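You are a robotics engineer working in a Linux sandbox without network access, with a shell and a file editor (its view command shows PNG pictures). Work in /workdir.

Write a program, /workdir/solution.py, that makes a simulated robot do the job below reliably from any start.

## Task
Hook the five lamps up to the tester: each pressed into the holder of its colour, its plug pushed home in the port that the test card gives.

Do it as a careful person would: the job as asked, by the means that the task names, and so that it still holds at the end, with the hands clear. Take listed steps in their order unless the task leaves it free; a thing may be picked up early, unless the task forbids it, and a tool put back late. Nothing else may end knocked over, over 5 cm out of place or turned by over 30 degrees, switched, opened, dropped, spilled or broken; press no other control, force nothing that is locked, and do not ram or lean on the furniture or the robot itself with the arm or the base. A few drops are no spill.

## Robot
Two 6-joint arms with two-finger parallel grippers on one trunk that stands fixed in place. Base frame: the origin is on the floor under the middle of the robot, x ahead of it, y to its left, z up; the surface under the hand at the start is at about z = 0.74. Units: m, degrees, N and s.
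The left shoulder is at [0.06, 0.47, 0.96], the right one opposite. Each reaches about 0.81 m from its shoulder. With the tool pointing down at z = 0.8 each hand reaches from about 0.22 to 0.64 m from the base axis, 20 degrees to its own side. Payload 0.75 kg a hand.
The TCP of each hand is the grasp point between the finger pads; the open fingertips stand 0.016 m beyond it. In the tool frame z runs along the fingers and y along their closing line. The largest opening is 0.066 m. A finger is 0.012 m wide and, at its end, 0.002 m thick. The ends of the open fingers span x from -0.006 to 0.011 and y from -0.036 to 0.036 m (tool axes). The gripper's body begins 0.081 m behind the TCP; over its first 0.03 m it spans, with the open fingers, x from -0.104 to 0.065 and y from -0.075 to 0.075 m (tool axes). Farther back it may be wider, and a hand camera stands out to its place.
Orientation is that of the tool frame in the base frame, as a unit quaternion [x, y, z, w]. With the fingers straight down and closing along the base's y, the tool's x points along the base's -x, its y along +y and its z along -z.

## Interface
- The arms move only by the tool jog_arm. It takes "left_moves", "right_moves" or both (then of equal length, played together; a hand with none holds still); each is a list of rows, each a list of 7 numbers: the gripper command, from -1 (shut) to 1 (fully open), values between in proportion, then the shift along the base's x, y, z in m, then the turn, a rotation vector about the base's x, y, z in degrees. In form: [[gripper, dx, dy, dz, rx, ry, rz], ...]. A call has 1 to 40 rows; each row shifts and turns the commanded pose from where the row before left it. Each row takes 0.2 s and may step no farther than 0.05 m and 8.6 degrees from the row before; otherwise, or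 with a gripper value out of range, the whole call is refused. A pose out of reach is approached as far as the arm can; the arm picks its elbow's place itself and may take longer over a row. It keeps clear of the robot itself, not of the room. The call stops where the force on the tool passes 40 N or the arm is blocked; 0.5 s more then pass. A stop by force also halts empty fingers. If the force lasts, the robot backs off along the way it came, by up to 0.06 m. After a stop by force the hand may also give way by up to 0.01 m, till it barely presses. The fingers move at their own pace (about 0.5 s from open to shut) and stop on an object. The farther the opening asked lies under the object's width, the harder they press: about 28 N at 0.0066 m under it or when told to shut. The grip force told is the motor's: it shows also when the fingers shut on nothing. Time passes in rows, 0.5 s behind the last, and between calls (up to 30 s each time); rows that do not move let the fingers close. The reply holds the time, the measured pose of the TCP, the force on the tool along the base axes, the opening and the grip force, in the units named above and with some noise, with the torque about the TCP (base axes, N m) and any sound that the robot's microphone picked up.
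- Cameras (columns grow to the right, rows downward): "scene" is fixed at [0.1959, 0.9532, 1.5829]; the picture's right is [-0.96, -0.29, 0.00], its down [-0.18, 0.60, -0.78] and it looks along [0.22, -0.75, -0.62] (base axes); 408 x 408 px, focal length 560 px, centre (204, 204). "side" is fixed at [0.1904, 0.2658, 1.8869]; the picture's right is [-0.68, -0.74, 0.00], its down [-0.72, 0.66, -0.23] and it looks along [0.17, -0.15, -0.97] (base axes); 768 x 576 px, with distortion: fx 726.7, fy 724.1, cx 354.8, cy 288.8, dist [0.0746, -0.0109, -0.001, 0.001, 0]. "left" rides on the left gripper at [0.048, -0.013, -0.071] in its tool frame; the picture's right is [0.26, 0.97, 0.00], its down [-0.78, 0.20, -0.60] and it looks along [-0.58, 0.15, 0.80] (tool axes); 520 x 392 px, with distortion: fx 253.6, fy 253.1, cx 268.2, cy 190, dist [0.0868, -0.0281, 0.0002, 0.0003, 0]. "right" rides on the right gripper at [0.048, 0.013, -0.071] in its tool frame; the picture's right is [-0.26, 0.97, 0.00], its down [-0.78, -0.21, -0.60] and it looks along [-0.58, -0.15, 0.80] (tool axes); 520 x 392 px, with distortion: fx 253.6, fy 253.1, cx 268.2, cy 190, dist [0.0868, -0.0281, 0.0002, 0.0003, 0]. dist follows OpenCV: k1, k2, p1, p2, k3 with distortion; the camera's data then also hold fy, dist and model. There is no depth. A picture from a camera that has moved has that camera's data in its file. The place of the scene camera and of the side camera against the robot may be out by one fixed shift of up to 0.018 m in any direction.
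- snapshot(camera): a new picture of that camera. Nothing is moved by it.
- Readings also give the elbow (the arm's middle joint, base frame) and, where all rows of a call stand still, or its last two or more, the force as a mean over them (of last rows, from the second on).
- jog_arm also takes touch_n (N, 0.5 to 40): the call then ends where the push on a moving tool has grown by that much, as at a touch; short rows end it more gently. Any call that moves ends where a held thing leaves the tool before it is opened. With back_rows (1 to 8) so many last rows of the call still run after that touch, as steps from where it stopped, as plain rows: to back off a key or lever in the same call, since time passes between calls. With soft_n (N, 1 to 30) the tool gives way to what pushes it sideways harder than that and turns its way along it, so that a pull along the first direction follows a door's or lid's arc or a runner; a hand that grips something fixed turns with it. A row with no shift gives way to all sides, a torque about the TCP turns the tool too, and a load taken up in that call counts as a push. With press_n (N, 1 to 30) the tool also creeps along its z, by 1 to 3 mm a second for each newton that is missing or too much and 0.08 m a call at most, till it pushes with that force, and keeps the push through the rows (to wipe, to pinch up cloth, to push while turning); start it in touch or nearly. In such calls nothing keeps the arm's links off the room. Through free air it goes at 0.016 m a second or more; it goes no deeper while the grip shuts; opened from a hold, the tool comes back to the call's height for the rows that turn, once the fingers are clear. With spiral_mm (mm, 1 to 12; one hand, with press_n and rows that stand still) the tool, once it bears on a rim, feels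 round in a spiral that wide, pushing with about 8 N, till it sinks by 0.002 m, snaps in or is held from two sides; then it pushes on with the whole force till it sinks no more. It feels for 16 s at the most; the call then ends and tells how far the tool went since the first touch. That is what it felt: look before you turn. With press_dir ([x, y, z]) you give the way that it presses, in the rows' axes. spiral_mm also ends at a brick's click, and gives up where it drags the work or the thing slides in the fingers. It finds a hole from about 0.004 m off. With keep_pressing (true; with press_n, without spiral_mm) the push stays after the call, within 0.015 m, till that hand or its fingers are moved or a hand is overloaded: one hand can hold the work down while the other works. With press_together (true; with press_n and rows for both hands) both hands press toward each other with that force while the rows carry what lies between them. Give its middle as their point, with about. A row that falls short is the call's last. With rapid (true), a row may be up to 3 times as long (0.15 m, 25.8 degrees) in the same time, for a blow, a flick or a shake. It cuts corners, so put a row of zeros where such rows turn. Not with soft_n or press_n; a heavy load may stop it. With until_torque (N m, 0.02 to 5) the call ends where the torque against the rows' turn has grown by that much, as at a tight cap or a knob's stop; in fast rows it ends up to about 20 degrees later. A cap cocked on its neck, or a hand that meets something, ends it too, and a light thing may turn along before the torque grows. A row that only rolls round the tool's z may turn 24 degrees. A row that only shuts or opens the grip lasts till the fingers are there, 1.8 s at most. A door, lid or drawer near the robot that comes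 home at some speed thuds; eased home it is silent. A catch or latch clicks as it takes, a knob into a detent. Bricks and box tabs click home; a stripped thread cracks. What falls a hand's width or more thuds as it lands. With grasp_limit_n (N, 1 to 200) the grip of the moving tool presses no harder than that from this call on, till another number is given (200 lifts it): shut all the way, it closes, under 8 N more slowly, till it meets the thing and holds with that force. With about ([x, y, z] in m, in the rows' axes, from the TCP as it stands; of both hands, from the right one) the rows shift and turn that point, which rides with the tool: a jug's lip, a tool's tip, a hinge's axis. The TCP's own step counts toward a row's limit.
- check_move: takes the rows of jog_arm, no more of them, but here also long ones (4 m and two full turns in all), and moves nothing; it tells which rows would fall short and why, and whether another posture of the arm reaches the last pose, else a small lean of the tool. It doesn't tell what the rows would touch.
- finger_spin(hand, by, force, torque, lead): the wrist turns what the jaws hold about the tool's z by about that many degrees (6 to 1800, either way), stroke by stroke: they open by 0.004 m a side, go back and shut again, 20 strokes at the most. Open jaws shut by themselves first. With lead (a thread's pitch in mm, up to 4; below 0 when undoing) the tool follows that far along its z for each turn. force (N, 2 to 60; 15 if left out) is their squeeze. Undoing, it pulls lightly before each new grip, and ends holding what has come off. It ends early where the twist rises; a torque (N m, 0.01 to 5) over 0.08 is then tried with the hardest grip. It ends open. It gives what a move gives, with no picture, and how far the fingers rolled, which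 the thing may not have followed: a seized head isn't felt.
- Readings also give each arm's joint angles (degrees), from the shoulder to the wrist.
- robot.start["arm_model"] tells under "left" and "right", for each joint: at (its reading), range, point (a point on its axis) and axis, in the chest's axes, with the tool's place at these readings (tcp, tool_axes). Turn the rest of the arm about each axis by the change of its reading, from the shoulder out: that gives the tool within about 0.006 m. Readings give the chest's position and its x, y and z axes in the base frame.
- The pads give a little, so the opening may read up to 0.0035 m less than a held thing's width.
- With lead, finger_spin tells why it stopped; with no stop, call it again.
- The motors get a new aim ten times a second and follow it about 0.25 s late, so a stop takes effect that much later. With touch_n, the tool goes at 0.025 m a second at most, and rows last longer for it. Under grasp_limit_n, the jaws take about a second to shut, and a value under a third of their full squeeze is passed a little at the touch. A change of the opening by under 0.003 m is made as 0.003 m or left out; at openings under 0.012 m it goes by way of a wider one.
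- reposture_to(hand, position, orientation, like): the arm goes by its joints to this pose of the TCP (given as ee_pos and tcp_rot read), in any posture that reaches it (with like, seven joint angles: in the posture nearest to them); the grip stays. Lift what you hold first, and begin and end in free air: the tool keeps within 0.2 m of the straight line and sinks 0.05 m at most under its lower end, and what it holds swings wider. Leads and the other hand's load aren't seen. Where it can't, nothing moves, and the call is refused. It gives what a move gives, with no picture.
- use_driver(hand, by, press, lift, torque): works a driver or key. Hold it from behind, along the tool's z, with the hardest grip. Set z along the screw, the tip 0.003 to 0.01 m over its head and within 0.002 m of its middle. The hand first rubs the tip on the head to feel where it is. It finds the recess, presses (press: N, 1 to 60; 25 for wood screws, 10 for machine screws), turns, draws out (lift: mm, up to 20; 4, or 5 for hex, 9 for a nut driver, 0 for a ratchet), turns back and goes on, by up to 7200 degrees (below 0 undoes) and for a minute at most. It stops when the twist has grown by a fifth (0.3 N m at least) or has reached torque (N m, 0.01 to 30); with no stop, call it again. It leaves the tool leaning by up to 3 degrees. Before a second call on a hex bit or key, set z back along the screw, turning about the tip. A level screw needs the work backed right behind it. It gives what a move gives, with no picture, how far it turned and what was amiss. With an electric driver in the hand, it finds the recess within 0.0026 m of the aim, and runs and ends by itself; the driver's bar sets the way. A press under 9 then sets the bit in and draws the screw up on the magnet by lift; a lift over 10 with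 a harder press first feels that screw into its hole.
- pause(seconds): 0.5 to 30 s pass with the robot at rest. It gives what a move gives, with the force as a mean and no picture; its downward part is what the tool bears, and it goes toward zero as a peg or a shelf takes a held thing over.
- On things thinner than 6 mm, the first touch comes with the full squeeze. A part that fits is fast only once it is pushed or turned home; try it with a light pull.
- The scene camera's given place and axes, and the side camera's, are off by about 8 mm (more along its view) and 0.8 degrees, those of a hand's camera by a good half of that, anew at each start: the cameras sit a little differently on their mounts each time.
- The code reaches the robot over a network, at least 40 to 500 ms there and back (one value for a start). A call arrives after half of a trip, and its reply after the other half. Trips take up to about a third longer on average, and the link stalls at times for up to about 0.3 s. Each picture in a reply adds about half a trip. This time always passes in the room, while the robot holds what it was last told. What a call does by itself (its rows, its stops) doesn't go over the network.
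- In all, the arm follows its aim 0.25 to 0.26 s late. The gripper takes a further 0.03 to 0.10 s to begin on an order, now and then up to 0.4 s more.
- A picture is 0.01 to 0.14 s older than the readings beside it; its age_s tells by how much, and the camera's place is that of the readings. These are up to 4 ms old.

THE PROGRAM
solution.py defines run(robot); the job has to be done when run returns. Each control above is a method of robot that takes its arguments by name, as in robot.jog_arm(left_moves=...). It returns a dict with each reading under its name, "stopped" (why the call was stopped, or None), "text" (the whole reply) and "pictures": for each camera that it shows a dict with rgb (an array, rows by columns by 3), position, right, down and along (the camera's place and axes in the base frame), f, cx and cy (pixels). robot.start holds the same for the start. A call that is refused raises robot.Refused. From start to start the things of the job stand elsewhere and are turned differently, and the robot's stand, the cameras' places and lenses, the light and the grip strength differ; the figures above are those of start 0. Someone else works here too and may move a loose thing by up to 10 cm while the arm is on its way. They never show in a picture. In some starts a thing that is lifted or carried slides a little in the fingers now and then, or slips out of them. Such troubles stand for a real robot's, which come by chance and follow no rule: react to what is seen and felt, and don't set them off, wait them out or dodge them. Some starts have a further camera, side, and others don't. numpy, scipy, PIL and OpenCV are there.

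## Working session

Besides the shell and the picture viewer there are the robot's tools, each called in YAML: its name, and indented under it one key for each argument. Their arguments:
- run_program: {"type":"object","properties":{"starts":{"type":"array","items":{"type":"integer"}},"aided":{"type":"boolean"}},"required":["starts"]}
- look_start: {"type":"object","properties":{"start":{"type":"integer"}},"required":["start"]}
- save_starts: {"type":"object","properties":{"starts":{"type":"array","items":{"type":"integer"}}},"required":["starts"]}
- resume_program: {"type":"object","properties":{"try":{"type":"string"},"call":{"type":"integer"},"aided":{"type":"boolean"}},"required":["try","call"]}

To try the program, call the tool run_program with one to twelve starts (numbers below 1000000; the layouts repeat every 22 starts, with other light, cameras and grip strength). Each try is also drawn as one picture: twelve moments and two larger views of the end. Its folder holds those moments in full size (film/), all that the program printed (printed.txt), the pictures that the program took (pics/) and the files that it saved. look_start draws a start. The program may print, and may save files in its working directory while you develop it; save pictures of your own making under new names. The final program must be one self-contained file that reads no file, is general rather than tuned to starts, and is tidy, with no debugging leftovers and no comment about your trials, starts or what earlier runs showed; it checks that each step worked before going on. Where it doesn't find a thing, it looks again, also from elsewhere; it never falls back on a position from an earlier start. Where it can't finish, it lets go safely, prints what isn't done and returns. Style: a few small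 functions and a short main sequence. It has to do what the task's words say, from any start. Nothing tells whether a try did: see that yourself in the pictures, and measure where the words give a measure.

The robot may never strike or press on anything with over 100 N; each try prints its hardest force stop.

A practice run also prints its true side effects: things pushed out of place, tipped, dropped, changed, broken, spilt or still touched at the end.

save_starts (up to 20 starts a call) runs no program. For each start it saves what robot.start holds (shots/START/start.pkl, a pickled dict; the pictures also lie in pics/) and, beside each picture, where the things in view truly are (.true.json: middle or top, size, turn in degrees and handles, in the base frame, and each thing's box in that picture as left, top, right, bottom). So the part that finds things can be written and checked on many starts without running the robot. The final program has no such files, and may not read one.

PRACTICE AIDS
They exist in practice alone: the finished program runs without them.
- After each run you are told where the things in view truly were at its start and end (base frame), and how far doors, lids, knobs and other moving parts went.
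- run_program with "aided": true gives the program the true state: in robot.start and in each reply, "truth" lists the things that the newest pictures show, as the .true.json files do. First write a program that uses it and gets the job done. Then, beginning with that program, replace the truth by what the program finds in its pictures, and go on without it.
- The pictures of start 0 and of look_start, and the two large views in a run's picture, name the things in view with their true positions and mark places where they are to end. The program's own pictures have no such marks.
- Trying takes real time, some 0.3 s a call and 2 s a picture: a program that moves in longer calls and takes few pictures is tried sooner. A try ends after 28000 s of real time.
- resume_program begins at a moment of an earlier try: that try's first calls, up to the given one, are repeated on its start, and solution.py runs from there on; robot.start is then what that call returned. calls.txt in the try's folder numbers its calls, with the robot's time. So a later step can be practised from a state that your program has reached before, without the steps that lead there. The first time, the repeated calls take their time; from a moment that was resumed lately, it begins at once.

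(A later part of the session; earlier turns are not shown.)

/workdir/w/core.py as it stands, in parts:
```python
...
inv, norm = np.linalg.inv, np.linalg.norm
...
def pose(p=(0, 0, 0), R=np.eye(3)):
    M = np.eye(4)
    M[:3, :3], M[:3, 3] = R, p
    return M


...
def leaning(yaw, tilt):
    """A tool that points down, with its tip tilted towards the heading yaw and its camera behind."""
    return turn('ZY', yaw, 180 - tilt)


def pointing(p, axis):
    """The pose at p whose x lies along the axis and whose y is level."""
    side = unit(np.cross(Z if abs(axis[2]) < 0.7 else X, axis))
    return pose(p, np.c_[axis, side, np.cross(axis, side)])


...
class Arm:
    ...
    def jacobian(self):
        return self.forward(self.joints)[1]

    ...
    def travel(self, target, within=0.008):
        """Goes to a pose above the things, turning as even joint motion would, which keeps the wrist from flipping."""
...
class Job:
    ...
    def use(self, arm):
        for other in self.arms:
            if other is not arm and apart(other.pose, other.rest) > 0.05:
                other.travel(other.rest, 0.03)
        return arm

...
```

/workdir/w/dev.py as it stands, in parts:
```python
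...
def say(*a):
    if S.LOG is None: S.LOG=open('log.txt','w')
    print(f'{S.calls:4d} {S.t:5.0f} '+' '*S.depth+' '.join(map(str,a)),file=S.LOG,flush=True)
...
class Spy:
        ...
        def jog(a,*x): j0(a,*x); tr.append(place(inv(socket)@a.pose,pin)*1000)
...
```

```bash
cd /workdir && cat w/p1_see.py
```

```text
"""Hooks five lamps up to the tester: each lamp into the holder of its colour, then its plug into the port on the card.

Everything is found with the hand cameras and measured anew by the hand that works on it, because the arms'
readings are only good locally. Poses are 4 x 4 matrices in the base frame. A lamp's or plug's own frame has
its origin where the pin leaves the body, and the pin points along x; a socket's frame is that of the thing at home in it.
"""
import itertools

import cv2
import numpy as np
from scipy.optimize import linear_sum_assignment
from scipy.spatial.transform import Rotation

X, Y, Z = np.eye(3)
inv, norm = np.linalg.inv, np.linalg.norm

TABLE, RACK_TOP, TESTER_TOP, CLEAR = 0.74, 0.762, 0.795, 0.91
PITCH = 0.048
PAINT = {'orange': np.array([245, 150, 35.]), 'red': np.array([200, 40, 40.]), 'white': np.array([225, 232, 235.]),
         'blue': np.array([40, 90, 215.]), 'green': np.array([40, 160, 70.])}
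PALEST = {'orange': 0.58, 'red': 0.4, 'blue': 0.48, 'green': 0.3}
CASE, TABLE_TOP = np.array([85, 98, 118.]), np.array([190, 185, 165.])
DARK, ANY = -np.ones(3), np.zeros(3)
FINGER_HULLS = [np.array([[0.0095, -0.001, 0.017], [-0.003, -0.001, 0.017], [-0.03, 0.006, -0.06], [0.0095, 0.003, 0.017], [0.0185, 0.023, -0.03], [0, 0.023, -0.06]]),
                np.array([[0.017, 0.019, -0.027], [0.017, 0.059, -0.027], [-0.03, 0.006, -0.06], [-0.03, 0.059, -0.04]])]


# ---------------------------------------------------------------- geometry

def pose(p=(0, 0, 0), R=np.eye(3)):
    M = np.eye(4)
    M[:3, :3], M[:3, 3] = R, p
    return M


def turn(axes, *degrees):
    return pose(R=Rotation.from_euler(axes, np.squeeze(degrees), degrees=True).as_matrix())


def nudge(x):
    return pose(x[:3], Rotation.from_rotvec(x[3:]).as_matrix())


def gap(A, B):
    """The shift and the rotation vector (base axes) that lead from pose A to pose B."""
    return np.r_[B[:3, 3] - A[:3, 3], Rotation.from_matrix(B[:3, :3] @ A[:3, :3].T).as_rotvec()]


def apart(A, B):
    return norm(A[:3, 3] - B[:3, 3])


def place(M, points):
    return np.asarray(points) @ M[:3, :3].T + M[:3, 3]


def unit(v):
    return v / np.maximum(norm(v, axis=-1, keepdims=True), 1e-12)


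def heading(v):
    return np.degrees(np.arctan2(v[1], v[0]))


def grid(*axes):
    return np.stack(np.meshgrid(*axes, indexing='ij'), -1)


def ramp(value, zero, one):
    return np.clip((value - zero) / (one - zero), 0, 1)


def leaning(yaw, tilt):
    """A tool that points down, with its tip tilted towards the heading yaw and its camera behind."""
    return turn('ZY', yaw, 180 - tilt)


def pointing(p, axis):
    """The pose at p whose x lies along the axis and whose y is level."""
    side = unit(np.cross(Z if abs(axis[2]) < 0.7 else X, axis))
    return pose(p, np.c_[axis, side, np.cross(axis, side)])


# ---------------------------------------------------------------- pictures

def sample(image, uv):
    flat = np.ascontiguousarray(uv, np.float32).reshape(-1, 2)
    rows = np.resize(flat, (len(flat) // 1000 + 1, 1000, 2))
    values = cv2.remap(image, rows, None, cv2.INTER_LINEAR, borderMode=cv2.BORDER_REPLICATE)
    return values.reshape(-1, *image.shape[2:])[:len(flat)].reshape(uv.shape[:-1] + image.shape[2:])


def tint(colour):
    return PAINT[colour] - (TABLE_TOP if colour == 'white' else PAINT[colour].mean())


def likeness(rgb, colour):
    """How much colours look like a paint or like the tester's 'case', from 0 to 1."""
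    grey = rgb.mean(-1)
    hue = rgb - grey[..., None]
    richness = norm(hue, axis=-1) / (grey + 5)
    if colour == 'case':
        return ramp((rgb[..., 2] - rgb[..., 0]) / (grey + 5), -0.03, 0.07) * ramp(richness, 0.55, 0.4) * ramp(grey, 160, 135) * ramp(grey, 40, 60)
    if colour == 'white':
        return ramp(richness, 0.25, 0.15) * ramp(grey, 110, 150)
    return ramp(unit(hue) @ unit(tint(colour)), 0.9, 0.96) * ramp(richness - PALEST[colour], 0, 0.2)


def camera_of(picture):
    return pose(picture['position'], Rotation.from_matrix(np.c_[picture['right'], picture['down'], picture['along']]).as_matrix())


class View:
    """A hand camera's picture, with the camera's pose and the part of it that the fingers leave free."""

    def __init__(self, picture, camera):
        self.rgb = cv2.GaussianBlur(picture['rgb'].astype(np.float32), (0, 0), 0.7)
        self.camera, self.eye = camera, camera[:3, 3]
        self.f = np.array([picture['f'], picture.get('fy', picture['f'])])
        self.centre = np.array([picture['cx'], picture['cy']])
        self.dist = np.array(picture.get('dist', np.zeros(5)), float)
        self.free = np.ones(self.rgb.shape[:2], np.float32)
        self.free[:3] = self.free[-3:] = self.free[:, :3] = self.free[:, -3:] = 0

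    def project(self, points):
        P = place(inv(self.camera), points)
        xy = P[..., :2] / np.maximum(P[..., 2:], 0.005)
        r2 = np.minimum((xy ** 2).sum(-1, keepdims=True), 2.5)
        k1, k2, p1, p2 = self.dist[:4]
        return (xy * (1 + k1 * r2 + k2 * r2 ** 2 + 2 * (xy @ [[p2], [p1]])) + r2 * [p2, p1]) * self.f + self.centre

    def hide(self, corners):
        cv2.fillConvexPoly(self.free, cv2.convexHull(self.project(corners).round().astype(np.int32)), 0)

    def expose(self):
        self.rgb *= np.clip(190 / np.percentile(self.rgb.mean(2)[self.free > 0], 88), 0.6, 1.6)

    def shows(self, colour):
        """The likeness of each pixel to a colour; hidden ones get a low value."""
        return np.where(self.free > 0, likeness(self.rgb, colour), 0.2).astype(np.float32)

    def at(self, image, points):
        return sample(image, self.project(points))


# ---------------------------------------------------------------- fitting outlines

def edge(points, outward, contrast):
    """Outline samples: place, direction, outward direction, and the colour inside less that outside."""
    n = len(points) - 1
    return np.c_[(points[1:] + points[:-1]) / 2, unit(np.diff(points, axis=0)), np.broadcast_to(outward, (n, 3)), np.tile(unit(contrast), (n, 1))]


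def line(a, b, outward, n, contrast):
    return edge(np.linspace(a, b, n + 1), outward, contrast)


def arc(centre, radius, a, b, n, contrast, span=180, outward=None):
    t = np.radians(np.linspace(-span, span, n + 1))
    d = np.outer(np.cos(t), a) + np.outer(np.sin(t), b)
    return edge(centre + radius / np.cos((t[1] - t[0]) / 2) * d, d[1:] + d[:-1] if outward is None else outward, contrast)


def outline(view, model, M):
    """The samples of a model at pose M, with their pixels, their normals and whether they are in sight."""
    E = model(place(inv(M), view.eye))
    uv, along, out = (view.project(place(M, E[:, :3] + d)) for d in (0, 1e-4 * E[:, 3:6], 1e-4 * E[:, 6:9]))
    n = unit((along - uv)[:, ::-1] * [1, -1])
    n *= np.where((n * (out - uv)).sum(1) < 0, -1, 1)[:, None]
    return E, uv, n, sample(view.free, uv) > 0.9


def strength(step, contrast):
    """How well a step in colour suits an edge's contrast; a contrast of zero is suited by any step."""
    return np.where(contrast.any(-1), (step * contrast).sum(-1), norm(3 * step - 2 * step.mean(-1, keepdims=True), axis=-1))


def search(view, model, guess, sigma):
    """The rough pose, as a nudge of the guess, at which the model's outline shows the most contrast."""
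    rng = np.random.default_rng(0)
    x, spread = np.zeros(6), np.diag(sigma ** 2)
    shade = np.log(view.rgb + 15) * 60
    size = norm(sigma[:3]) * view.f[0] / max(apart(view.camera, guess), 0.05)
    for reach in np.geomspace(np.clip(size / 2, 3, 12), 2, 5):
        E, _, n, _ = outline(view, model, guess @ nudge(x))
        xs = rng.multivariate_normal(x, spread, 800)
        uv = view.project(place(guess, E[:, :3] @ Rotation.from_rotvec(xs[:, 3:]).as_matrix().transpose(0, 2, 1) + xs[:, None, :3]))
        score = sum(np.clip(strength(sample(shade, uv - k * n) - sample(shade, uv + k * n), E[:, 9:]), -20, 60) for k in (reach, reach / 3))
        best = xs[np.argsort(-(score * sample(view.free, uv)).sum(1))[:40]]
        x, spread = best[:15].mean(0), 1.5 * np.cov(best.T)
    return x


def nearest_edges(view, uv, n, contrast, reach):
    """How far along its normal each sample's edge lies in the picture (pixels), and how steep it is."""
    s = np.arange(-reach - 1, reach + 1.01, 0.5)
    profile = sample(view.rgb, uv[:, None] + s[:, None] * n[:, None])
    slope = strength(profile[:, :-2] - profile[:, 2:], contrast[:, None])
    a, b, c = slope[:, :-2], slope[:, 1:-1], slope[:, 2:]
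    merit = np.where((b >= a) & (b > c), np.minimum(b, 40) * np.exp(-0.5 * (s[2:-2] / reach) ** 2), 0)
    k, i = np.arange(len(uv)), merit.argmax(1)
    a, b, c = a[k, i], b[k, i], c[k, i]
    return s[2:-2][i] + 0.25 * (a - c) / np.minimum(a - 2 * b + c, -1e-6), b * (merit.max(1) > 0)


def refine(view, model, guess, sigma, x):
    """Draws the outline to the nearest edges. Gives the nudge and how many samples found theirs, of how many in sight."""
    for reach in (5, 3, 2, 2):
        E, uv, n, seen = outline(view, model, guess @ nudge(x))
        offset, slope = nearest_edges(view, uv, n, E[:, 9:], reach)
        found = uv + offset[:, None] * n
        trust = np.minimum(slope / 25, 1) * (seen & (slope > 5))

        def miss(x):
            return ((view.project(place(guess @ nudge(x), E[:, :3])) - found) * n).sum(1)

        for _ in range(3):
            r = miss(x)
            J = np.stack([(miss(x + d) - r) / 1e-5 for d in 1e-5 * np.eye(6)], 1)
            w = trust / (1 + (5 * r / reach) ** 2)
            x = x - np.linalg.solve(J.T @ (J * w[:, None]) + np.diag(sigma ** -2), J.T @ (w * r) + x / sigma ** 2)
    return x, int(((trust > 0) & (abs(miss(x)) < 1.2)).sum()), int(seen.sum())


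def fit(view, model, guess, sigma, least=0.5):
    """Lays a model's outline on the picture's edges; sigma is the doubt about the guess (mm and degrees, in its own axes).
    Gives the pose, or None if less than the least share of the outline finds an edge, and that share."""
    sigma = np.r_[np.divide(sigma[:3], 1000), np.radians(sigma[3:])]
    results = [refine(view, model, guess, sigma, x) for x in (np.zeros(6), search(view, model, guess, sigma))]
    x, hits, seen = max(results, key=lambda result: result[1] - norm(result[0] / sigma) ** 2)
    return guess @ nudge(x) if hits >= max(least * seen, 20) else None, hits / (seen + 5)


def finger_model(opening, origin):
    parts = []
    for s in (-1, 1):
        a, b = np.array([[0.0085, s * (opening / 2 + 0.0006), 0.016], [-0.0016, s * (opening / 2 + 0.0003), 0.0152]]) - origin
        parts += [line(a, b, [0, -s, 1], 8, DARK), line(a, a + [0.0059, s * 0.0136, -0.03], X, 25, DARK),
                  line(b, b + [-0.018, s * 0.005, -0.05], [-1, -s, 0], 25, DARK)]
    return lambda eye: np.vstack(parts)


# ---------------------------------------------------------------- the tester

def holder(k):
    """The k-th holder from the left in the tester's frame: the middle of its top, x to its back and y to the left."""
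    return pose([0, (2 - k) * PITCH, 0.0016]) @ turn('Y', 90)


def port(k):
    return pose([-0.0565, (2 - k) * PITCH, -0.0288])


def tester_model(colours):
    parts = [line([-0.056, -0.125, -0.0542], [-0.056, 0.125, -0.0542], [-1, 0, -1], 60, DARK),
             line([0.0544, -0.125, -0.001], [0.0544, 0.125, -0.001], [1, 0, 1], 30, DARK)]
    for k, colour in enumerate(colours):
        middle = (2 - k) * PITCH * Y
        parts += [arc(middle, 0.01805, X, Y, 28, PAINT[colour] - CASE), arc(middle + 0.0004 * Z, 0.00425, X, Y, 8, DARK)]
    ports = [arc(place(port(k), 0.0011 * X), radius, Y, Z, 12, shade) for k in range(5) for radius, shade in ((0.00296, DARK), (0.00416, -DARK))]

    def model(eye):
        ends = [line([-0.05, s * 0.1292, -0.001], [0.05, s * 0.1292, -0.001], s * Y, 12, DARK) for s in (-1, 1) if s * eye[1] < 0.12]
        return np.vstack(parts + ends + (ports if eye[0] < -0.1 and eye[2] < 0.15 else []))
    return model


def disc_points(k):
    return arc(holder(k)[:3, 3], 0.013, X, Y, 6, ANY)[:, :3]


def spot_tester(view, colours=None):
    """The pose at which five discs in a row show on the case, and their colours; None if there is none."""
    paints = {colour: view.shows(colour) for colour in PAINT}
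    discs = [paints[colour] for colour in colours] if colours else [np.max(list(paints.values()), 0)] * 5
    case, between = view.shows('case'), grid([-0.017, 0.017], PITCH * np.arange(-2.5, 3), [0]).reshape(-1, 3)
    spots = grid(np.arange(0.28, 0.72, 0.004), np.arange(-0.36, 0.36, 0.004), TESTER_TOP + np.array([-0.01, 0, 0.01])).reshape(-1, 1, 3)
    spots = spots[view.at(cv2.blur(case, (25, 25)), spots)[:, 0] > 0.15]
    best, M = 0.25, None
    for yaw in range(-45, 46, 3) if len(spots) else ():
        R = turn('Z', yaw)
        rings = np.array([view.at(discs[k], spots + place(R, disc_points(k))).mean(1) for k in range(5)])
        score = np.sqrt(rings.mean(0) * rings.min(0)) * view.at(case, spots + place(R, between)).mean(1)
        if score.max() > best:
            best, M = score.max(), pose(spots[score.argmax(), 0]) @ R
    if M is None or colours:
        return M, colours
    match = np.array([[view.at(paints[colour], place(M, disc_points(k))).mean() for colour in PAINT] for k in range(5)])
    rows, order = linear_sum_assignment(-match)
    return (M, [list(PAINT)[i] for i in order]) if match[rows, order].min() > 0.45 else (None, None)


# ---------------------------------------------------------------- lamps and plugs

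class Thing:
    """A lamp or a plug. PAINTED, BLACK and their surroundings are points with z towards the camera."""

    def __init__(self, colour):
        self.colour, self.name = colour, f'{colour} {type(self).__name__.lower()}'
        self.pose = self.seat = None
        self.decoys = []

    def looks(self, view, spots, axis, paint):
        """How well the picture suits this thing with its painted part at each of the spots."""
        towards = view.eye - spots
        up = unit(towards - np.outer(towards @ axis, axis))
        frames = np.stack([np.broadcast_to(axis, up.shape), np.cross(up, axis), up], 1)

        def values(image, points):
            return view.at(image, spots[:, None] + (points - self.MIDDLE).reshape(-1, 3) @ frames)
        painted, beside = values(view.rgb, self.PAINTED).mean(1, keepdims=True), values(view.rgb, self.BY_PAINTED)
        distinct = ramp(norm(beside - painted, axis=2), 10, 30) * ramp(beside.max(2), 40, 70)
        dark = ramp(values(view.rgb, self.BLACK).mean((1, 2)) / (values(view.rgb, self.BY_BLACK).mean((1, 2)) + 1), 0.85, 0.3)
        alike = values(paint, self.PAINTED).mean(1) - 0.8 * (self.colour != 'white') * values(paint, self.BY_PAINTED).mean(1)
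        return np.maximum(alike, 0) ** 2 * distinct.mean(1) ** 2 * dark * values(view.free, self.BLACK).min(1)

    def candidates(self, view, allowed):
        """The likeliest poses of this thing in the picture, with their scores, best first."""
        paint, grey, found = view.shows(self.colour), view.rgb.mean(2), []
        black = ((grey < 0.6 * cv2.blur(grey, (31, 31))) * view.free).astype(np.float32)
        for level, axes in self.RESTS:
            spots = grid(np.arange(0.15, 0.75, 0.002), np.arange(-0.58, 0.58, 0.002), [level])[:, :, 0]
            by_black = cv2.dilate(view.at(black, spots), np.ones((23, 23))) > 0.5
            spots = spots[by_black & (view.at(cv2.blur(paint, (3, 3)), spots) > 0.7)]
            spots = spots[allowed(spots, level)]
            if len(spots):
                scores = np.array([self.looks(view, spots, axis, paint) for axis in axes])
                for _ in range(3):
                    a, i = np.unravel_index(scores.argmax(), scores.shape)
                    found.append((scores[a, i], pointing(spots[i], axes[a]) @ pose(-self.MIDDLE)))
                    scores[:, norm(spots - spots[i], axis=1) < 0.02] = 0
        return sorted((item for item in found if item[0] > 0.2), key=lambda item: -item[0])

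    def measure(self, view, guess, sigma, least=0.5):
        """This thing's pose near the guess, or None if its outline or its colour doesn't show there, and how well it fits."""
        M, share = fit(view, self.model, guess, sigma, least)
        painted = M is not None and likeness(view.at(view.rgb, place(M, self.MIDDLE + np.outer([-0.004, 0, 0.004], X))) * 1.3, self.colour).max() > 0.3
        return (M, share) if painted else (None, 0)

    def grip(self, angle, lying):
        """The tool's pose in this thing's frame, with the pads on its axis, or as much higher as the table demands."""
        G = pose(self.STATION * X) @ leaning(0, angle) @ pose([-0.0025, 0, -0.01])
        up = np.sign(np.cos(np.radians(angle)))
        lowest = (up * place(G, [[0.011, 0, 0.018], [-0.006, 0, 0.018]])[:, 2]).min()
        return pose(lying * up * max(0.002 - self.WIDTH / 2 - lowest, 0) * Z) @ G


LEVEL_AXES = [turn('Z', yaw)[:3, 0] for yaw in range(0, 360, 12)]


class Lamp(Thing):
    WIDTH, PIN, STATION, OPENING = 0.021, 0.0137, -0.017, 0.045
    ANGLES = {110: 0.15, 115: 0, 120: 0, 125: 0.03, 130: 0.08, 135: 0.15, 140: 0.25, 145: 0.4, 150: 0.6, 165: 50, 180: 50, 195: 50}
    MIDDLE = -0.029 * X
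    PAINTED = grid([-0.033, -0.028], [-0.004, 0, 0.004], [0.005])
    BY_PAINTED = np.r_[grid([-0.034, -0.027], [-0.016, 0.016], [0]).reshape(-1, 3), [[-0.047, 0, 0]]]
    BLACK = grid([-0.015, -0.009, -0.004], [-0.006, 0, 0.006], [0.009])
    BY_BLACK = grid([-0.015, -0.006], [-0.016, 0.016], [0])
    RESTS = [(RACK_TOP + 0.029, [-Z]), (TESTER_TOP + 0.029, [-Z]), (TABLE + 0.0105, LEVEL_AXES), (TESTER_TOP + 0.0105, LEVEL_AXES)]

    def model(self, eye):
        body, dome, neck, crown = 0.0102, 0.00955, -0.02255 * X, -0.02755 * X
        a = unit(eye * [0, 1, 1])
        b, half = np.cross(a, X), np.arccos(min(body / norm(eye[1:]), 1))
        parts = [arc(0 * X, body, a, b, 20, DARK, np.degrees(half), a + X), arc(neck, dome, a, b, 20, PAINT[self.colour], np.degrees(half), a + X)]
        for s in (-1, 1):
            d = a * np.cos(half) + s * b * np.sin(half)
            parts += [line(body * d, body * d + neck, d, 12, DARK), line(dome * d + neck, dome * d + crown, d, 4, tint(self.colour))]
        e = eye - crown
        k = min(dome / norm(e), 0.9)
        return np.vstack(parts + [arc(crown + k * k * e, dome * np.sqrt(1 - k * k), np.cross(unit(e), b), b, 24, tint(self.colour), 85)])


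class Plug(Thing):
    WIDTH, PIN, STATION, OPENING = 0.012, 0.009, -0.015, 0.03
    ANGLES = {20: 0.2, 25: 0.03, 30: 0, 35: 0.2, 40: 0.6, 10: 50, 0: 50, -15: 50, 170: 50, 180: 50, 195: 50, 210: 50}
    MIDDLE = -0.013 * X
    PAINTED = grid([-0.021, -0.016, -0.01, -0.005], [-0.003, 0.003], [0.004])
    BY_PAINTED = np.r_[grid([-0.02, -0.013, -0.006], [-0.013, 0.013], [0]).reshape(-1, 3), [[0.015, 0, 0], [0.019, 0, 0]]]
    BLACK = np.r_[grid([-0.031, -0.034], [-0.0015, 0.0015], [0.001]).reshape(-1, 3), [[-0.039, 0, 0], [-0.043, 0, 0]]]
    BY_BLACK = grid([-0.04, -0.033], [-0.009, 0.009], [0])
    RESTS = [(TABLE + 0.006, LEVEL_AXES), (TESTER_TOP + 0.006, LEVEL_AXES)]

    def model(self, eye):
        half, rounding, pin, paint = np.array([0.0114, 0.0044, 0.0044]), 0.0015, 0.00225, ANY if self.colour == 'white' else tint(self.colour)
        eye, parts = eye - self.MIDDLE, []
        for d, corner in itertools.product(np.eye(3), itertools.product((-1, 1), repeat=3)):
            if d @ corner > 0 and (1 - d) @ (eye * corner > half) == 1:
                middle = (1 - d) * corner * half
                out = unit(np.cross(d, eye - middle))
                middle += rounding * out * np.sign(out @ middle)
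                parts.append(line(middle - half * d, middle + half * d, middle, 16 if d[0] else 7, paint))
        up = unit(eye * [0, 1, 1])
        side = np.cross(X, up)
        for d in (side, -side):
            parts += [line(-0.013 * X + 0.0039 * d, -0.023 * X + 0.0025 * d, d, 10, DARK), line(0.013 * X + pin * d, 0.0205 * X + pin * d, d, 6, ANY)]
        parts.append(arc(0.0205 * X, pin, np.cross(unit(eye - 0.0205 * X), side), side, 6, ANY, 80))
        if eye[0] < -0.013:
            parts.append(arc(-0.013 * X, 0.0039, up, side, 10, -PAINT[self.colour], 80, up + X))
        E = np.vstack(parts)
        spans = np.sort((np.array([-half, half])[:, None] - eye) / (E[:, :3] - eye + 1e-12), axis=0)
        E[:, :3] += self.MIDDLE
        return E[spans[0].max(1) > np.minimum(spans[1].min(1), 1)]
```

```bash
cd /workdir && cat w/dev.py && cat w/lg.py w/lk.py w/lz.py && cat w/p2_card.py && cat solution.py
```

```text
"""dev harness: logs steps, saves looks with overlays and resumable states"""
import sys, os, pickle, time, traceback, builtins
sys.path.insert(0,'/workdir/w')
import core
from core import *
np.set_printoptions(precision=3,suppress=True,linewidth=200)
class S: calls=0; t=0.0; depth=0; n=0; truth={}; view=None; LOG=None; last=None
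def say(*a):
    if S.LOG is None: S.LOG=open('log.txt','w')
    print(f'{S.calls:4d} {S.t:5.0f} '+' '*S.depth+' '.join(map(str,a)),file=S.LOG,flush=True)
def mm(g): return '['+' '.join(f'{v:.1f}' for v in np.r_[g[:3]*1000,np.degrees(g[3:])])+']'
def ps(M): return 'None' if M is None else f'({M[0,3]*1000:.0f},{M[1,3]*1000:.0f},{M[2,3]*1000:.0f} h{heading(M[:3,0]):.0f} e{np.degrees(np.arcsin(np.clip(M[2,0],-1,1))):.0f})'
def draw(view,model,M,im,z=1,bad=False):
    E,uv,n,seen=outline(view,model,M); off,st=nearest_edges(view,uv,n,E[:,9:],2)
    for p,s,o,t in zip(uv,seen,off,st):
        if s: cv2.circle(im,tuple(np.clip((p+.5)*z-.5,-99,9999).round().astype(int).tolist()),1,(255,0,255) if bad else (0,255,0) if abs(o)<1.2 and t>5 else (0,0,255),-1)
class Spy:
    def __init__(s,r): s.r=r; s.start=r.start; s.Refused=r.Refused
    def __getattr__(s,k):
        f=getattr(s.r,k)
        def g(**kw):
            r=f(**kw); S.calls+=1; S.t=r.get('time',S.t); S.last=r
            if k=='snapshot': S.truth={t['name']:t for t in r.get('truth',[])}; S.pic=r['pictures'][kw['camera']]
            extra=[l for l in r['text'].split('\n') if not l.startswith(('left_','right_','chest','time','left j','right j','stops so far'))] if k!='snapshot' else []
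            if extra: say('   >',' | '.join(extra)[:260])
            return r
        return g
def wrap(cls,name,pre=None,post=None):
    f=getattr(cls,name)
    def g(self,*a,**k):
        if pre: say(name,pre(self,*a,**k))
        S.depth+=1
        try: r=f(self,*a,**k)
        except Setback as e:
            if not hasattr(e,'told'): say('!! SETBACK',e); e.told=1
            raise
        finally: S.depth-=1
        if post:
            t=post(self,r,*a,**k)
            if t: say(name,'->',t)
        return r
    setattr(cls,name,g)
def flush():
    if S.view is not None: cv2.imwrite(f'looks/{S.n:03d}.jpg',S.view.im,[1,92])
def install():
    os.makedirs('looks',exist_ok=True)
    look=Arm.look
    def look2(self):
        flush(); S.n+=1; S.view=None; v=look(self); S.view=v
        v.im=cv2.resize((255*(np.clip(S.pic['rgb']/255.*v.rgb.mean()/S.pic['rgb'].mean(),0,1))**.8).astype(np.uint8)[...,::-1],None,fx=2,fy=2,interpolation=cv2.INTER_CUBIC)
        pickle.dump(dict(pic=S.pic,camera=v.camera,tool=self.pose,opening=self.opening,truth=S.truth,side=self.side),open(f'looks/{S.n:03d}.pkl','wb'))
        say(f'#{S.n} look',self.side,(self.pose[:3,3]*1000).round(),np.degrees(self.joints).round()); return v
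    Arm.look=look2
    fit0=core.fit
    def fit2(view,model,guess,sigma,least=0.5):
        M,share=fit0(view,model,guess,sigma,least)
        nm=getattr(getattr(model,'__self__',None),'name',model.__qualname__.split('_')[0])
        say('  fit',nm,f'{share:.2f}',ps(guess) if M is None else ps(M)+' d'+mm(gap(np.eye(4),inv(guess)@M)),'FAIL' if M is None else '')
        if hasattr(view,'im'): draw(view,model,guess if M is None else M,view.im,2,M is None)
        S.fits=getattr(S,'fits',[]); S.fits.append((S.n,nm,guess,sigma,M,share))
        return M,share
    core.fit=fit2
    mv=lambda m:f'{m.arm.side} cost {m.cost:.2f} angle {m.angle} rolls {np.degrees(np.arctan2(m.pick_roll[2,1],m.pick_roll[1,1])):.0f},{np.degrees(np.arctan2(m.put_roll[2,1],m.put_roll[1,1])):.0f} goal {ps(m.goal)}'
    def state(job,thing,home):
        robots=[a.robot for a in job.arms]
        for a in job.arms: a.robot=None
        pickle.dump(job,open(f'state_{S.calls}.pkl','wb'))
        for a,r in zip(job.arms,robots): a.robot=r
        return '=========== '+thing.name
    def tr(thing):
        t=S.truth.get(thing.colour+(' plate lamp' if isinstance(thing,Lamp) else ' lamp plug')); T=S.truth.get('lamp tester')
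        if not t: return ''
        s=f"true {t['centre']} tilt {t.get('tilt')}"
        if T: s+=f" rel {(place(inv(pose(T['centre'])@turn('Z',(T['yaw']+180)%180-90)),t['centre'])*1000).round(1)} tester {T['centre'][:2]} {T['yaw']}"
        return s
    wrap(Job,'mount',state,lambda j,r,*a:str(r))
    wrap(Job,'find_tester',lambda j,*a:'',lambda j,r,*a:ps(j.tester)+str(j.colours))
    wrap(Job,'read_card',lambda j:'',lambda j,r:str({k:int(v) for k,v in r.items()}))
    wrap(Job,'survey',lambda j:'',lambda j,r:' '.join(t.name[0]+t.name[-4]+ps(t.pose) for t in j.things))
    wrap(Job,'order',None,lambda j,r,*a:str(r))
    wrap(Job,'find',lambda j,t:t.name,lambda j,r,t:ps(t.pose)+tr(t))
    wrap(Job,'plan',None,lambda j,r,*a:mv(r))
    wrap(Job,'pick',lambda j,t,m:'',lambda j,r,t,m:f'opening {m.arm.opening} off {mm(gap(t.grip(m.angle,not upright(t.pose)),inv(r)))}')
    wrap(Job,'line_up',lambda j,*a:'')
    rel=lambda j,m,held:mm(gap(np.eye(4),inv(j.tester@m.goal@m.put_roll)@m.arm.pose@held))
    wrap(Job,'push',lambda j,t,m,h,*a:rel(j,m,h)+f' q {np.degrees(m.arm.joints).round()} F {m.arm.force}',lambda j,r,t,m,h,*a:f'{r} snapped {m.arm.snapped} '+rel(j,m,h))
    wrap(Job,'seated',None,lambda j,r,t,v:f'{r} {tr(t)}')
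    wrap(Job,'recover',lambda j,*a:''); wrap(Job,'set_down',lambda j,*a:'')
    f0=Arm.bear
    def bear(a,f,*x):
        P=a.pose; f0(a,f,*x)
        say('bear',round(norm(f),1),'F',a.force.round(0),'went',mm(gap(P,a.pose)),'SNAP' if a.snapped else '')
    Arm.bear=bear
    s0=Arm.shift
    def shift(a,step,*x):
        P,sl=a.pose,a.slack; s0(a,step,*x); say('  shift',mm(step),'miss',mm(step-gap(P,a.pose)),np.degrees(sl).round(1).tolist())
    Arm.shift=shift
    k0,j0=Job.poke,Arm.jog
    def poke(job,a,socket,pin,beside,depth):
        tr=[]
        def jog(a,*x): j0(a,*x); tr.append(place(inv(socket)@a.pose,pin)*1000)
        Arm.jog=jog
        try: r=k0(job,a,socket,pin,beside,depth)
        finally: Arm.jog=j0
        S.pokes=getattr(S,'pokes',[]); S.pokes.append((S.calls,a.side,socket,beside,np.array(tr),r,a.joints))
        i=next((i for i,t in enumerate(tr) if t[0]>-1.2),0)
        say('poke',(np.array(beside)*1000).round(1),'IN' if r else 'miss',len(tr),' '.join('({:.1f} {:.1f} {:.1f})'.format(*t) for t in tr[max(i-1,0):]))
        return r
    Job.poke=poke
    def gopost(a,r,M,within=0.004,*x,**k): return f'off {mm(gap(a.pose,M))}' if r>max(within*1.5,0.0015) else ''
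    wrap(Arm,'go',None,gopost)
def main(robot,body=None):
    install(); t=time.process_time()
    try: (body or core.run)(Spy(robot))
    except Exception: say(traceback.format_exc()); print(traceback.format_exc()[-600:])
    flush(); pickle.dump(getattr(S,'fits',[]),open('fits.pkl','wb')); pickle.dump(getattr(S,'pokes',[]),open('pokes.pkl','wb')); say('cpu',round(time.process_time()-t))
def resume(robot,path):
    job=pickle.load(open('/workdir/runs/'+path,'rb')); r=robot.pause(seconds=0.5)
    for a in job.arms: a.robot=robot; a.note(r)
    return job
"""lg.py RUN [from to [level]]  level 0 key events, 1 + looks & good fits, 2 all"""
import sys,glob,re
for d in sorted(glob.glob('/workdir/runs/'+sys.argv[1])):
  a,b=(int(sys.argv[2]),int(sys.argv[3])) if len(sys.argv)>3 else (0,99999); lv=int(sys.argv[4]) if len(sys.argv)>4 else 0
  n=''
  for l in open(d+'/log.txt'):
    try: c=int(l[:4])
    except ValueError: print(l.rstrip()); continue
    t=re.sub(' +',' ',l[10:].strip())
    if t.startswith('#'): n=t.split()[0]
    if not a<=c<=b or 'joints allow' in t and '|' not in t: continue
    t=re.sub(r"\w+ joints allow[^|]*\|?",'',t)
    t=re.sub(r"stops so far[^|]*\|?",'',t); t=t.replace('(the readings are from after the stop)','').replace('the commanded pose is now the measured one','reset')
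    if t.strip()=='>': continue
    if lv<2 and (t.startswith('fit') and 'FAIL' in t and 'tester' not in t): continue
    if lv<2 and t.startswith('shift'): continue
    if lv<1 and (t.startswith(('bear','fit','#','go ->','line_up','find_tester','read_card','survey','recover','mount ->')) or t=='pick' or re.match(r'(find \w+ \w+|press \d+ N)$',t)): continue
    print(c,n if lv<1 else '',t[:170])
"""lk.py RUN scale cols n n n -> m2.png"""
import sys,glob,cv2; sys.path.insert(0,'/workdir/w')
from mont import mont
d=glob.glob('/workdir/runs/'+sys.argv[1])[0]; sc=float(sys.argv[2])/2
mont([cv2.resize(cv2.imread(f'{d}/looks/{int(n):03d}.jpg'),None,fx=sc,fy=sc,interpolation=cv2.INTER_AREA) for n in sys.argv[4:]],int(sys.argv[3]),'/workdir/w/m2.png',sys.argv[4:])
"""lz.py RUN zoom x0 y0 x1 y1 cols n n n -> m2.png  (raw pictures, cropped; n with suffix o = overlay)"""
import sys,glob,cv2,pickle,numpy as np; sys.path.insert(0,'/workdir/w')
from mont import mont
d=glob.glob('/workdir/runs/'+sys.argv[1])[0]; z=float(sys.argv[2]); x0,y0,x1,y1,c=map(int,sys.argv[3:8]); ims=[]
for n in sys.argv[8:]:
    if n.endswith('o'): im=cv2.resize(cv2.imread(f'{d}/looks/{int(n[:-1]):03d}.jpg')[2*y0:2*y1,2*x0:2*x1],None,fx=z/2,fy=z/2,interpolation=cv2.INTER_CUBIC)
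    else:
        im=pickle.load(open(f'{d}/looks/{int(n):03d}.pkl','rb'))['pic']['rgb'][y0:y1,x0:x1,::-1]
        im=cv2.resize((255*(im/255.)**.7).astype(np.uint8),None,fx=z,fy=z,interpolation=cv2.INTER_CUBIC)
    ims.append(im)
mont(ims,c,'/workdir/w/m2.png',sys.argv[8:])


# ---------------------------------------------------------------- the card

DIGITS = """
..####  .####.  .####.  ...##.  ######
######  ##..##  ##..##  ..###.  ##....
######  ##..##  ##..##  ..###.  ##....
...###  ....##  ....##  .####.  #####.
...###  ...###  ..###.  .#.##.  ##..##
...###  ..###.  ....##  ##.##.  ....##
...###  .###..  ##..##  ######  ##..##
...###  ###...  ##..##  ######  ##..##
...###  ######  .####.  ...##.  .####.
"""


def card_face(view, tester, yaw):
    """The picture as if taken square on to a card that leans behind the tester, a pixel to the millimetre, and where it is not hidden."""
    M = pose([tester[0, 3] + 0.135, tester[1, 3], TABLE]) @ turn('ZY', yaw, 30)
    uv = view.project(place(M, grid([0], np.arange(0.4, -0.4, -0.001), np.arange(0.4, -0.08, -0.001))[0].swapaxes(0, 1)))
    return sample(view.rgb, uv), sample(view.free, uv) > 0.9


def blobs(mask):
    _, labels, stats, middles = cv2.connectedComponentsWithStats(mask.astype(np.uint8))
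    return [(*stats[i], middles[i], labels[y:y + h, x:x + w] == i) for i, (x, y, w, h, area) in enumerate(stats) if i and area > 40]


def column_error(points, rows):
    """How far points are from standing in these rows of an evenly spaced column, as a share of the spacing."""
    slope, start = np.polyfit(rows, points, 1)
    return norm(points - start - np.outer(rows, slope), axis=1).max() / norm(slope) if 30 < slope[1] < 90 and abs(slope[0]) < 0.6 * slope[1] else 1


def read_dots(face, seen):
    """The colours of the rows from the top down, or None. The white dot is told by the place that the others leave for it."""
    paper, dots = (likeness(face * 1.3, 'white') > 0.5) | ~seen, []
    for colour in PALEST:
        rounds = [(middle, colour) for x, y, w, h, area, middle, _ in blobs((likeness(face, colour) > 0.5) & seen)
                  if 15 < min(w, h) and max(w, h) < 65 and area > 0.65 * w * h and paper[[y, y, y + h - 1, y + h - 1], [x, x + w - 1] * 2].sum() > 2]
        dots += rounds[:1]
    if len(dots) < 4:
        return None
    dots.sort(key=lambda dot: dot[0][1])
    points, colours = np.array([dot[0] for dot in dots]), [dot[1] for dot in dots]
    for white in range(5):
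        rows = np.delete(np.arange(5), white)
        x, y = np.polyval(np.polyfit(rows, points, 1), white).round().astype(int)
        patch = np.s_[max(y - 8, 0):y + 9, max(x - 8, 0):x + 9]
        if column_error(points, rows) < 0.15 and paper[patch].mean() > 0.9:
            return colours[:white] + ['white'] + colours[white:] if seen[patch].any() else None


def read_digits(face, seen):
    """How sure the reading is, and the port numbers from the top down: the last glyph of each row, matched with the digits."""
    grey = face.mean(2)
    ink = (grey < 0.55 * cv2.blur(cv2.dilate(grey, np.ones((31, 31))), (15, 15))) | ~seen
    shapes = np.array([[[c == '#' for c in word] for word in row.split()] for row in DIGITS.strip().split('\n')], np.float32).swapaxes(0, 1)
    shapes = unit((shapes - shapes.mean((1, 2), keepdims=True)).reshape(5, -1))
    glyphs = []
    for x, y, w, h, _, middle, mask in blobs(ink):
        band = ink[y + h // 4:y + h - h // 4]
        if 15 < h < 55 and 0.2 * h < w < 0.9 * h and x > h and band[:, x - h:x].mean() > 0.1 and not band[:, x + w:x + w + h // 3].any():
            small = cv2.resize(mask.astype(np.float32), (6, 9), interpolation=cv2.INTER_AREA).ravel()
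            glyphs.append((np.array([x + w, y + h / 2]), shapes @ unit(small - small.mean())))
    best = (0, None)
    for five in itertools.combinations(sorted(sorted(glyphs, key=lambda g: -g[1].max())[:12], key=lambda g: g[0][1]), 5):
        if column_error(np.array([g[0] for g in five]), np.arange(5)) < 0.2:
            match = np.array([g[1] for g in five])
            rows, digits = linear_sum_assignment(-match)
            best = max(best, (match[rows, digits].min(), list(digits)), key=lambda item: item[0])
    return best
import sys; sys.path.insert(0,'/workdir/w')
import dev,pickle
from dev import *
def run(robot):
    job=Job(robot); rng=np.random.default_rng(1); D=[]
    for a in job.arms: a.robot=Spy(robot)
    a=job.use(job.arms[0]); a.travel(pose([0.53,0.06,0.86])@leaning(-15,30)); O=np.zeros(6)
    J=a.jacobian()
    def test(name,step,n=24):
        a.jog([-step*20]); a.jog([step*25]); Q=[];P=[]
        for i in range(n): a.jog([step]); Q.append(np.degrees(a.joints)); P.append(a.pose[:3,3]*1e3-(i+1)*step[:3]*1e3)
        Q=np.array(Q); Q-=Q[0]; P=np.array(P); P-=P.mean(0); say(name,np.degrees(step[3:]))
        for j in range(6): say('  q',j,' '.join(f'{v*10:3.0f}' for v in Q[:,j]))
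        for j in range(3): say('  e',j,' '.join(f'{v*10:3.0f}' for v in P[:,j]))
    test('j2',J[:,1]*np.radians(0.1)); test('j5',J[:,4]*np.radians(0.1)); test('plain z',np.r_[0,0,-.001,0,0,0]); test('rot y',np.r_[0,0,0,0,np.radians(.1),0])
```

```bash
cd /workdir
cat > solution.py <<'E'
import sys; sys.path.insert(0,'/workdir/w')
import dev,pickle
from dev import *
def run(robot):
    job=Job(robot); rng=np.random.default_rng(1)
    for a in job.arms: a.robot=Spy(robot)
    T=lambda v:np.r_[v,0,0,0]
    for side,p,lean,axis in ((0,[.52,.08,.88],(-15,25),-Z),(0,[.43,.0,.86],(-10,30),X),(1,[.5,-.02,.88],(30,35),-Z),(1,[.40,-.15,.86],(10,30),X)):
        a=job.use(job.arms[side]); a.travel(pose(p)@leaning(*lean))
        J=a.jacobian(); K=np.linalg.inv(J)[:,:3]; u=K@axis
        F=pointing(p,axis)[:3,:3]
        say('posture',np.degrees(a.joints).round(),'u deg/10mm',np.degrees(u*.01).round(2))
        for name,need in (('A',[.9,2.2,1.1]),):
          run_up=inv(K[:3])@(np.sign(u[:3])*np.maximum(np.radians(need)-abs(u[:3])*.006,abs(u[:3])*.004))
          say(name,'run-up',(run_up@F*1e3).round(1),np.degrees(K@run_up).round(2))
          for n in range(4):
            target=p+rng.normal(size=3)*.002; E=[]
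            for i in range(3):
                e=target-a.pose[:3,3]
                a.jog([T(e-run_up-.006*axis),T(0*X),T(run_up),T(.003*axis),T(.003*axis)])
                E.append((a.pose[:3,3]-target)@F*1e3)
            for i in range(3):
                a.jog([T(.002*axis)]); E.append((a.pose[:3,3]-target)@F*1e3)
            say(' '.join('({:.1f} {:.1f} {:.1f})'.format(*e) for e in E))
E
```

```text
(no output)
```

run_program:
  starts: [3]
  aided: true

```text
start 3: the program ran to its end; ended at 138 s after 102 calls; force stops 0; side effects: none; picture: runs/025_start3/film.png
truly, at the start (base frame, m): orange lamp lead middle [0.401, 0.196, 0.747]; orange plate lamp middle [0.527, 0.258, 0.774], turned -85.0 degrees; orange lamp plug middle [0.374, 0.044, 0.746], turned -87.0 degrees; red lamp lead middle [0.394, -0.197, 0.747]; red plate lamp middle [0.542, -0.242, 0.774], turned -98.0 degrees; red lamp plug middle [0.339, -0.068, 0.746], turned -105.0 degrees; white lamp lead middle [0.353, 0.346, 0.747]; white plate lamp middle [0.518, 0.367, 0.774], turned -85.0 degrees; white lamp plug middle [0.246, 0.254, 0.746], turned 67.0 degrees; blue lamp lead middle [0.371, -0.267, 0.747]; blue plate lamp middle [0.535, -0.297, 0.774], turned -98.0 degrees; blue lamp plug middle [0.27, -0.169, 0.746], turned 115.0 degrees; green lamp lead middle [0.372, 0.275, 0.747]; green plate lamp middle [0.522, 0.313, 0.774], turned -85.0 degrees; green lamp plug middle [0.31, 0.149, 0.746], turned -78.0 degrees; lamp tester middle [0.521, -0.002, 0.768], turned -107.0 degrees
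truly, at the end (base frame, m): orange lamp lead middle [0.401, 0.196, 0.747]; orange plate lamp middle [0.527, 0.258, 0.774], turned -85.0 degrees; orange lamp plug middle [0.374, 0.044, 0.746], turned -87.0 degrees; red lamp lead middle [0.394, -0.197, 0.747]; red plate lamp middle [0.542, -0.242, 0.774], turned -98.0 degrees; red lamp plug middle [0.339, -0.068, 0.746], turned -105.0 degrees; white lamp lead middle [0.353, 0.346, 0.747]; white plate lamp middle [0.518, 0.367, 0.774], turned -85.0 degrees; white lamp plug middle [0.246, 0.254, 0.746], turned 67.0 degrees; blue lamp lead middle [0.371, -0.267, 0.747]; blue plate lamp middle [0.535, -0.297, 0.774], turned -98.0 degrees; blue lamp plug middle [0.27, -0.169, 0.746], turned 115.0 degrees; green lamp lead middle [0.372, 0.275, 0.747]; green plate lamp middle [0.522, 0.313, 0.774], turned -85.0 degrees; green lamp plug middle [0.31, 0.149, 0.746], turned -78.0 degrees; lamp rack middle [0.539, -0.27, 0.751], turned -98.0 degrees
```

```bash
cd /workdir && cut -c12- runs/025*/log.txt | grep -v '>' 
```

```text
posture [ 44.  40.  67. -15.  51.  36.] u deg/10mm [ 0.    0.67  0.77 -0.29 -1.39  0.46]
A run-up [19.7 -7.5 -4.1] [ 0.9   1.8   0.64 -0.89 -2.14  1.85]
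(-0.2 0.8 0.9) (0.2 0.5 0.4) (0.8 -1.1 -0.5) (2.1 -1.0 -0.9) (4.3 -0.9 -0.8) (8.0 -0.6 -1.0)
(-1.4 0.3 0.5) (-0.3 -0.2 0.0) (0.2 0.4 0.0) (2.5 0.5 0.0) (4.6 0.2 0.0) (5.6 0.3 0.1)
(1.1 -0.6 -0.6) (0.0 0.5 0.7) (-0.3 -0.5 -0.0) (1.5 -0.4 -0.4) (4.2 -0.3 -0.1) (6.1 -0.7 -0.0)
(-0.8 -0.4 0.6) (0.1 1.0 0.1) (-0.1 -1.3 0.1) (1.9 -1.2 0.2) (4.5 -0.5 -0.7) (7.0 -0.3 -0.9)
posture [ 59.  43.  67. -29.  53.  64.] u deg/10mm [-0.93  1.08 -2.03  0.61  0.41 -1.54]
A run-up [  4.7  -1.2 -10.4] [-0.37  1.55 -0.81 -0.17 -0.82  0.07]
(-4.5 1.6 -5.6) (-0.6 -0.4 0.1) (-0.2 0.0 -0.1) (2.0 -0.5 -0.0) (4.4 -0.9 -0.0) (6.5 -0.7 -0.4)
(0.6 0.8 0.4) (-0.7 -1.0 0.7) (0.2 0.4 -0.5) (2.5 0.0 -0.6) (3.6 0.1 -0.6) (6.4 0.3 -1.1)
(-0.2 -0.4 0.8) (-0.3 0.2 -0.1) (-0.3 0.7 -0.8) (2.0 0.8 -0.6) (4.3 0.9 -0.3) (5.7 -0.2 -0.2)
(0.5 0.1 0.3) (0.1 1.0 -0.1) (-0.1 -1.2 0.3) (1.7 -0.2 -0.0) (3.9 -0.8 -0.4) (5.5 -0.5 -0.2)
posture [ 49.  40.  71. -18.  37.  30.] u deg/10mm [ 0.    0.79  0.59 -0.58 -1.31  0.72]
A run-up [19.3  6.2 -5.4] [ 0.9   1.73  0.74 -1.77 -2.08  2.62]
(0.9 1.8 0.0) (0.2 -0.7 0.2) (-0.1 -0.2 0.7) (2.6 -0.2 0.2) (3.4 -0.3 0.3) (5.4 0.1 0.7)
(1.0 -0.2 -0.5) (-0.8 -0.5 0.4) (0.4 0.6 -0.9) (2.5 0.7 -0.6) (4.9 1.0 -0.6) (7.1 0.8 -0.4)
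(-0.6 -0.3 0.2) (0.9 -0.3 -0.2) (-0.4 0.7 1.0) (1.8 0.1 0.6) (3.6 0.3 0.3) (5.0 0.9 0.3)
(0.7 -1.6 1.4) (0.0 1.2 -1.4) (-0.9 0.1 0.4) (2.3 -0.3 0.0) (3.4 -0.1 0.2) (5.5 0.2 0.5)
posture [ 52.  19. 110. -38.  34.  71.] u deg/10mm [-1.16  0.91 -1.51  0.9  -0.09 -1.95]
A run-up [ 5.1  1.4 -8.7] [-0.47  1.65 -0.6  -0.83 -1.05  0.65]
(-6.9 -0.2 -5.1) (-0.1 -0.2 -0.6) (0.5 -0.0 0.7) (1.9 0.8 0.1) (4.3 -0.2 0.3) (5.5 0.6 -0.0)
(0.7 -0.6 -0.0) (0.3 -0.0 -0.4) (-0.1 0.2 1.0) (1.2 0.7 -0.0) (2.8 0.6 0.4) (5.3 1.2 0.8)
(0.5 -1.2 -0.1) (-0.1 -0.2 0.1) (-0.5 0.4 -0.5) (1.6 0.4 -0.7) (3.7 0.4 -0.2) (5.4 0.6 0.2)
(0.7 0.6 -0.7) (-0.4 -1.2 -0.1) (0.6 0.1 0.8) (1.8 0.7 0.0) (4.2 0.9 0.5) (5.9 1.6 0.3)
```

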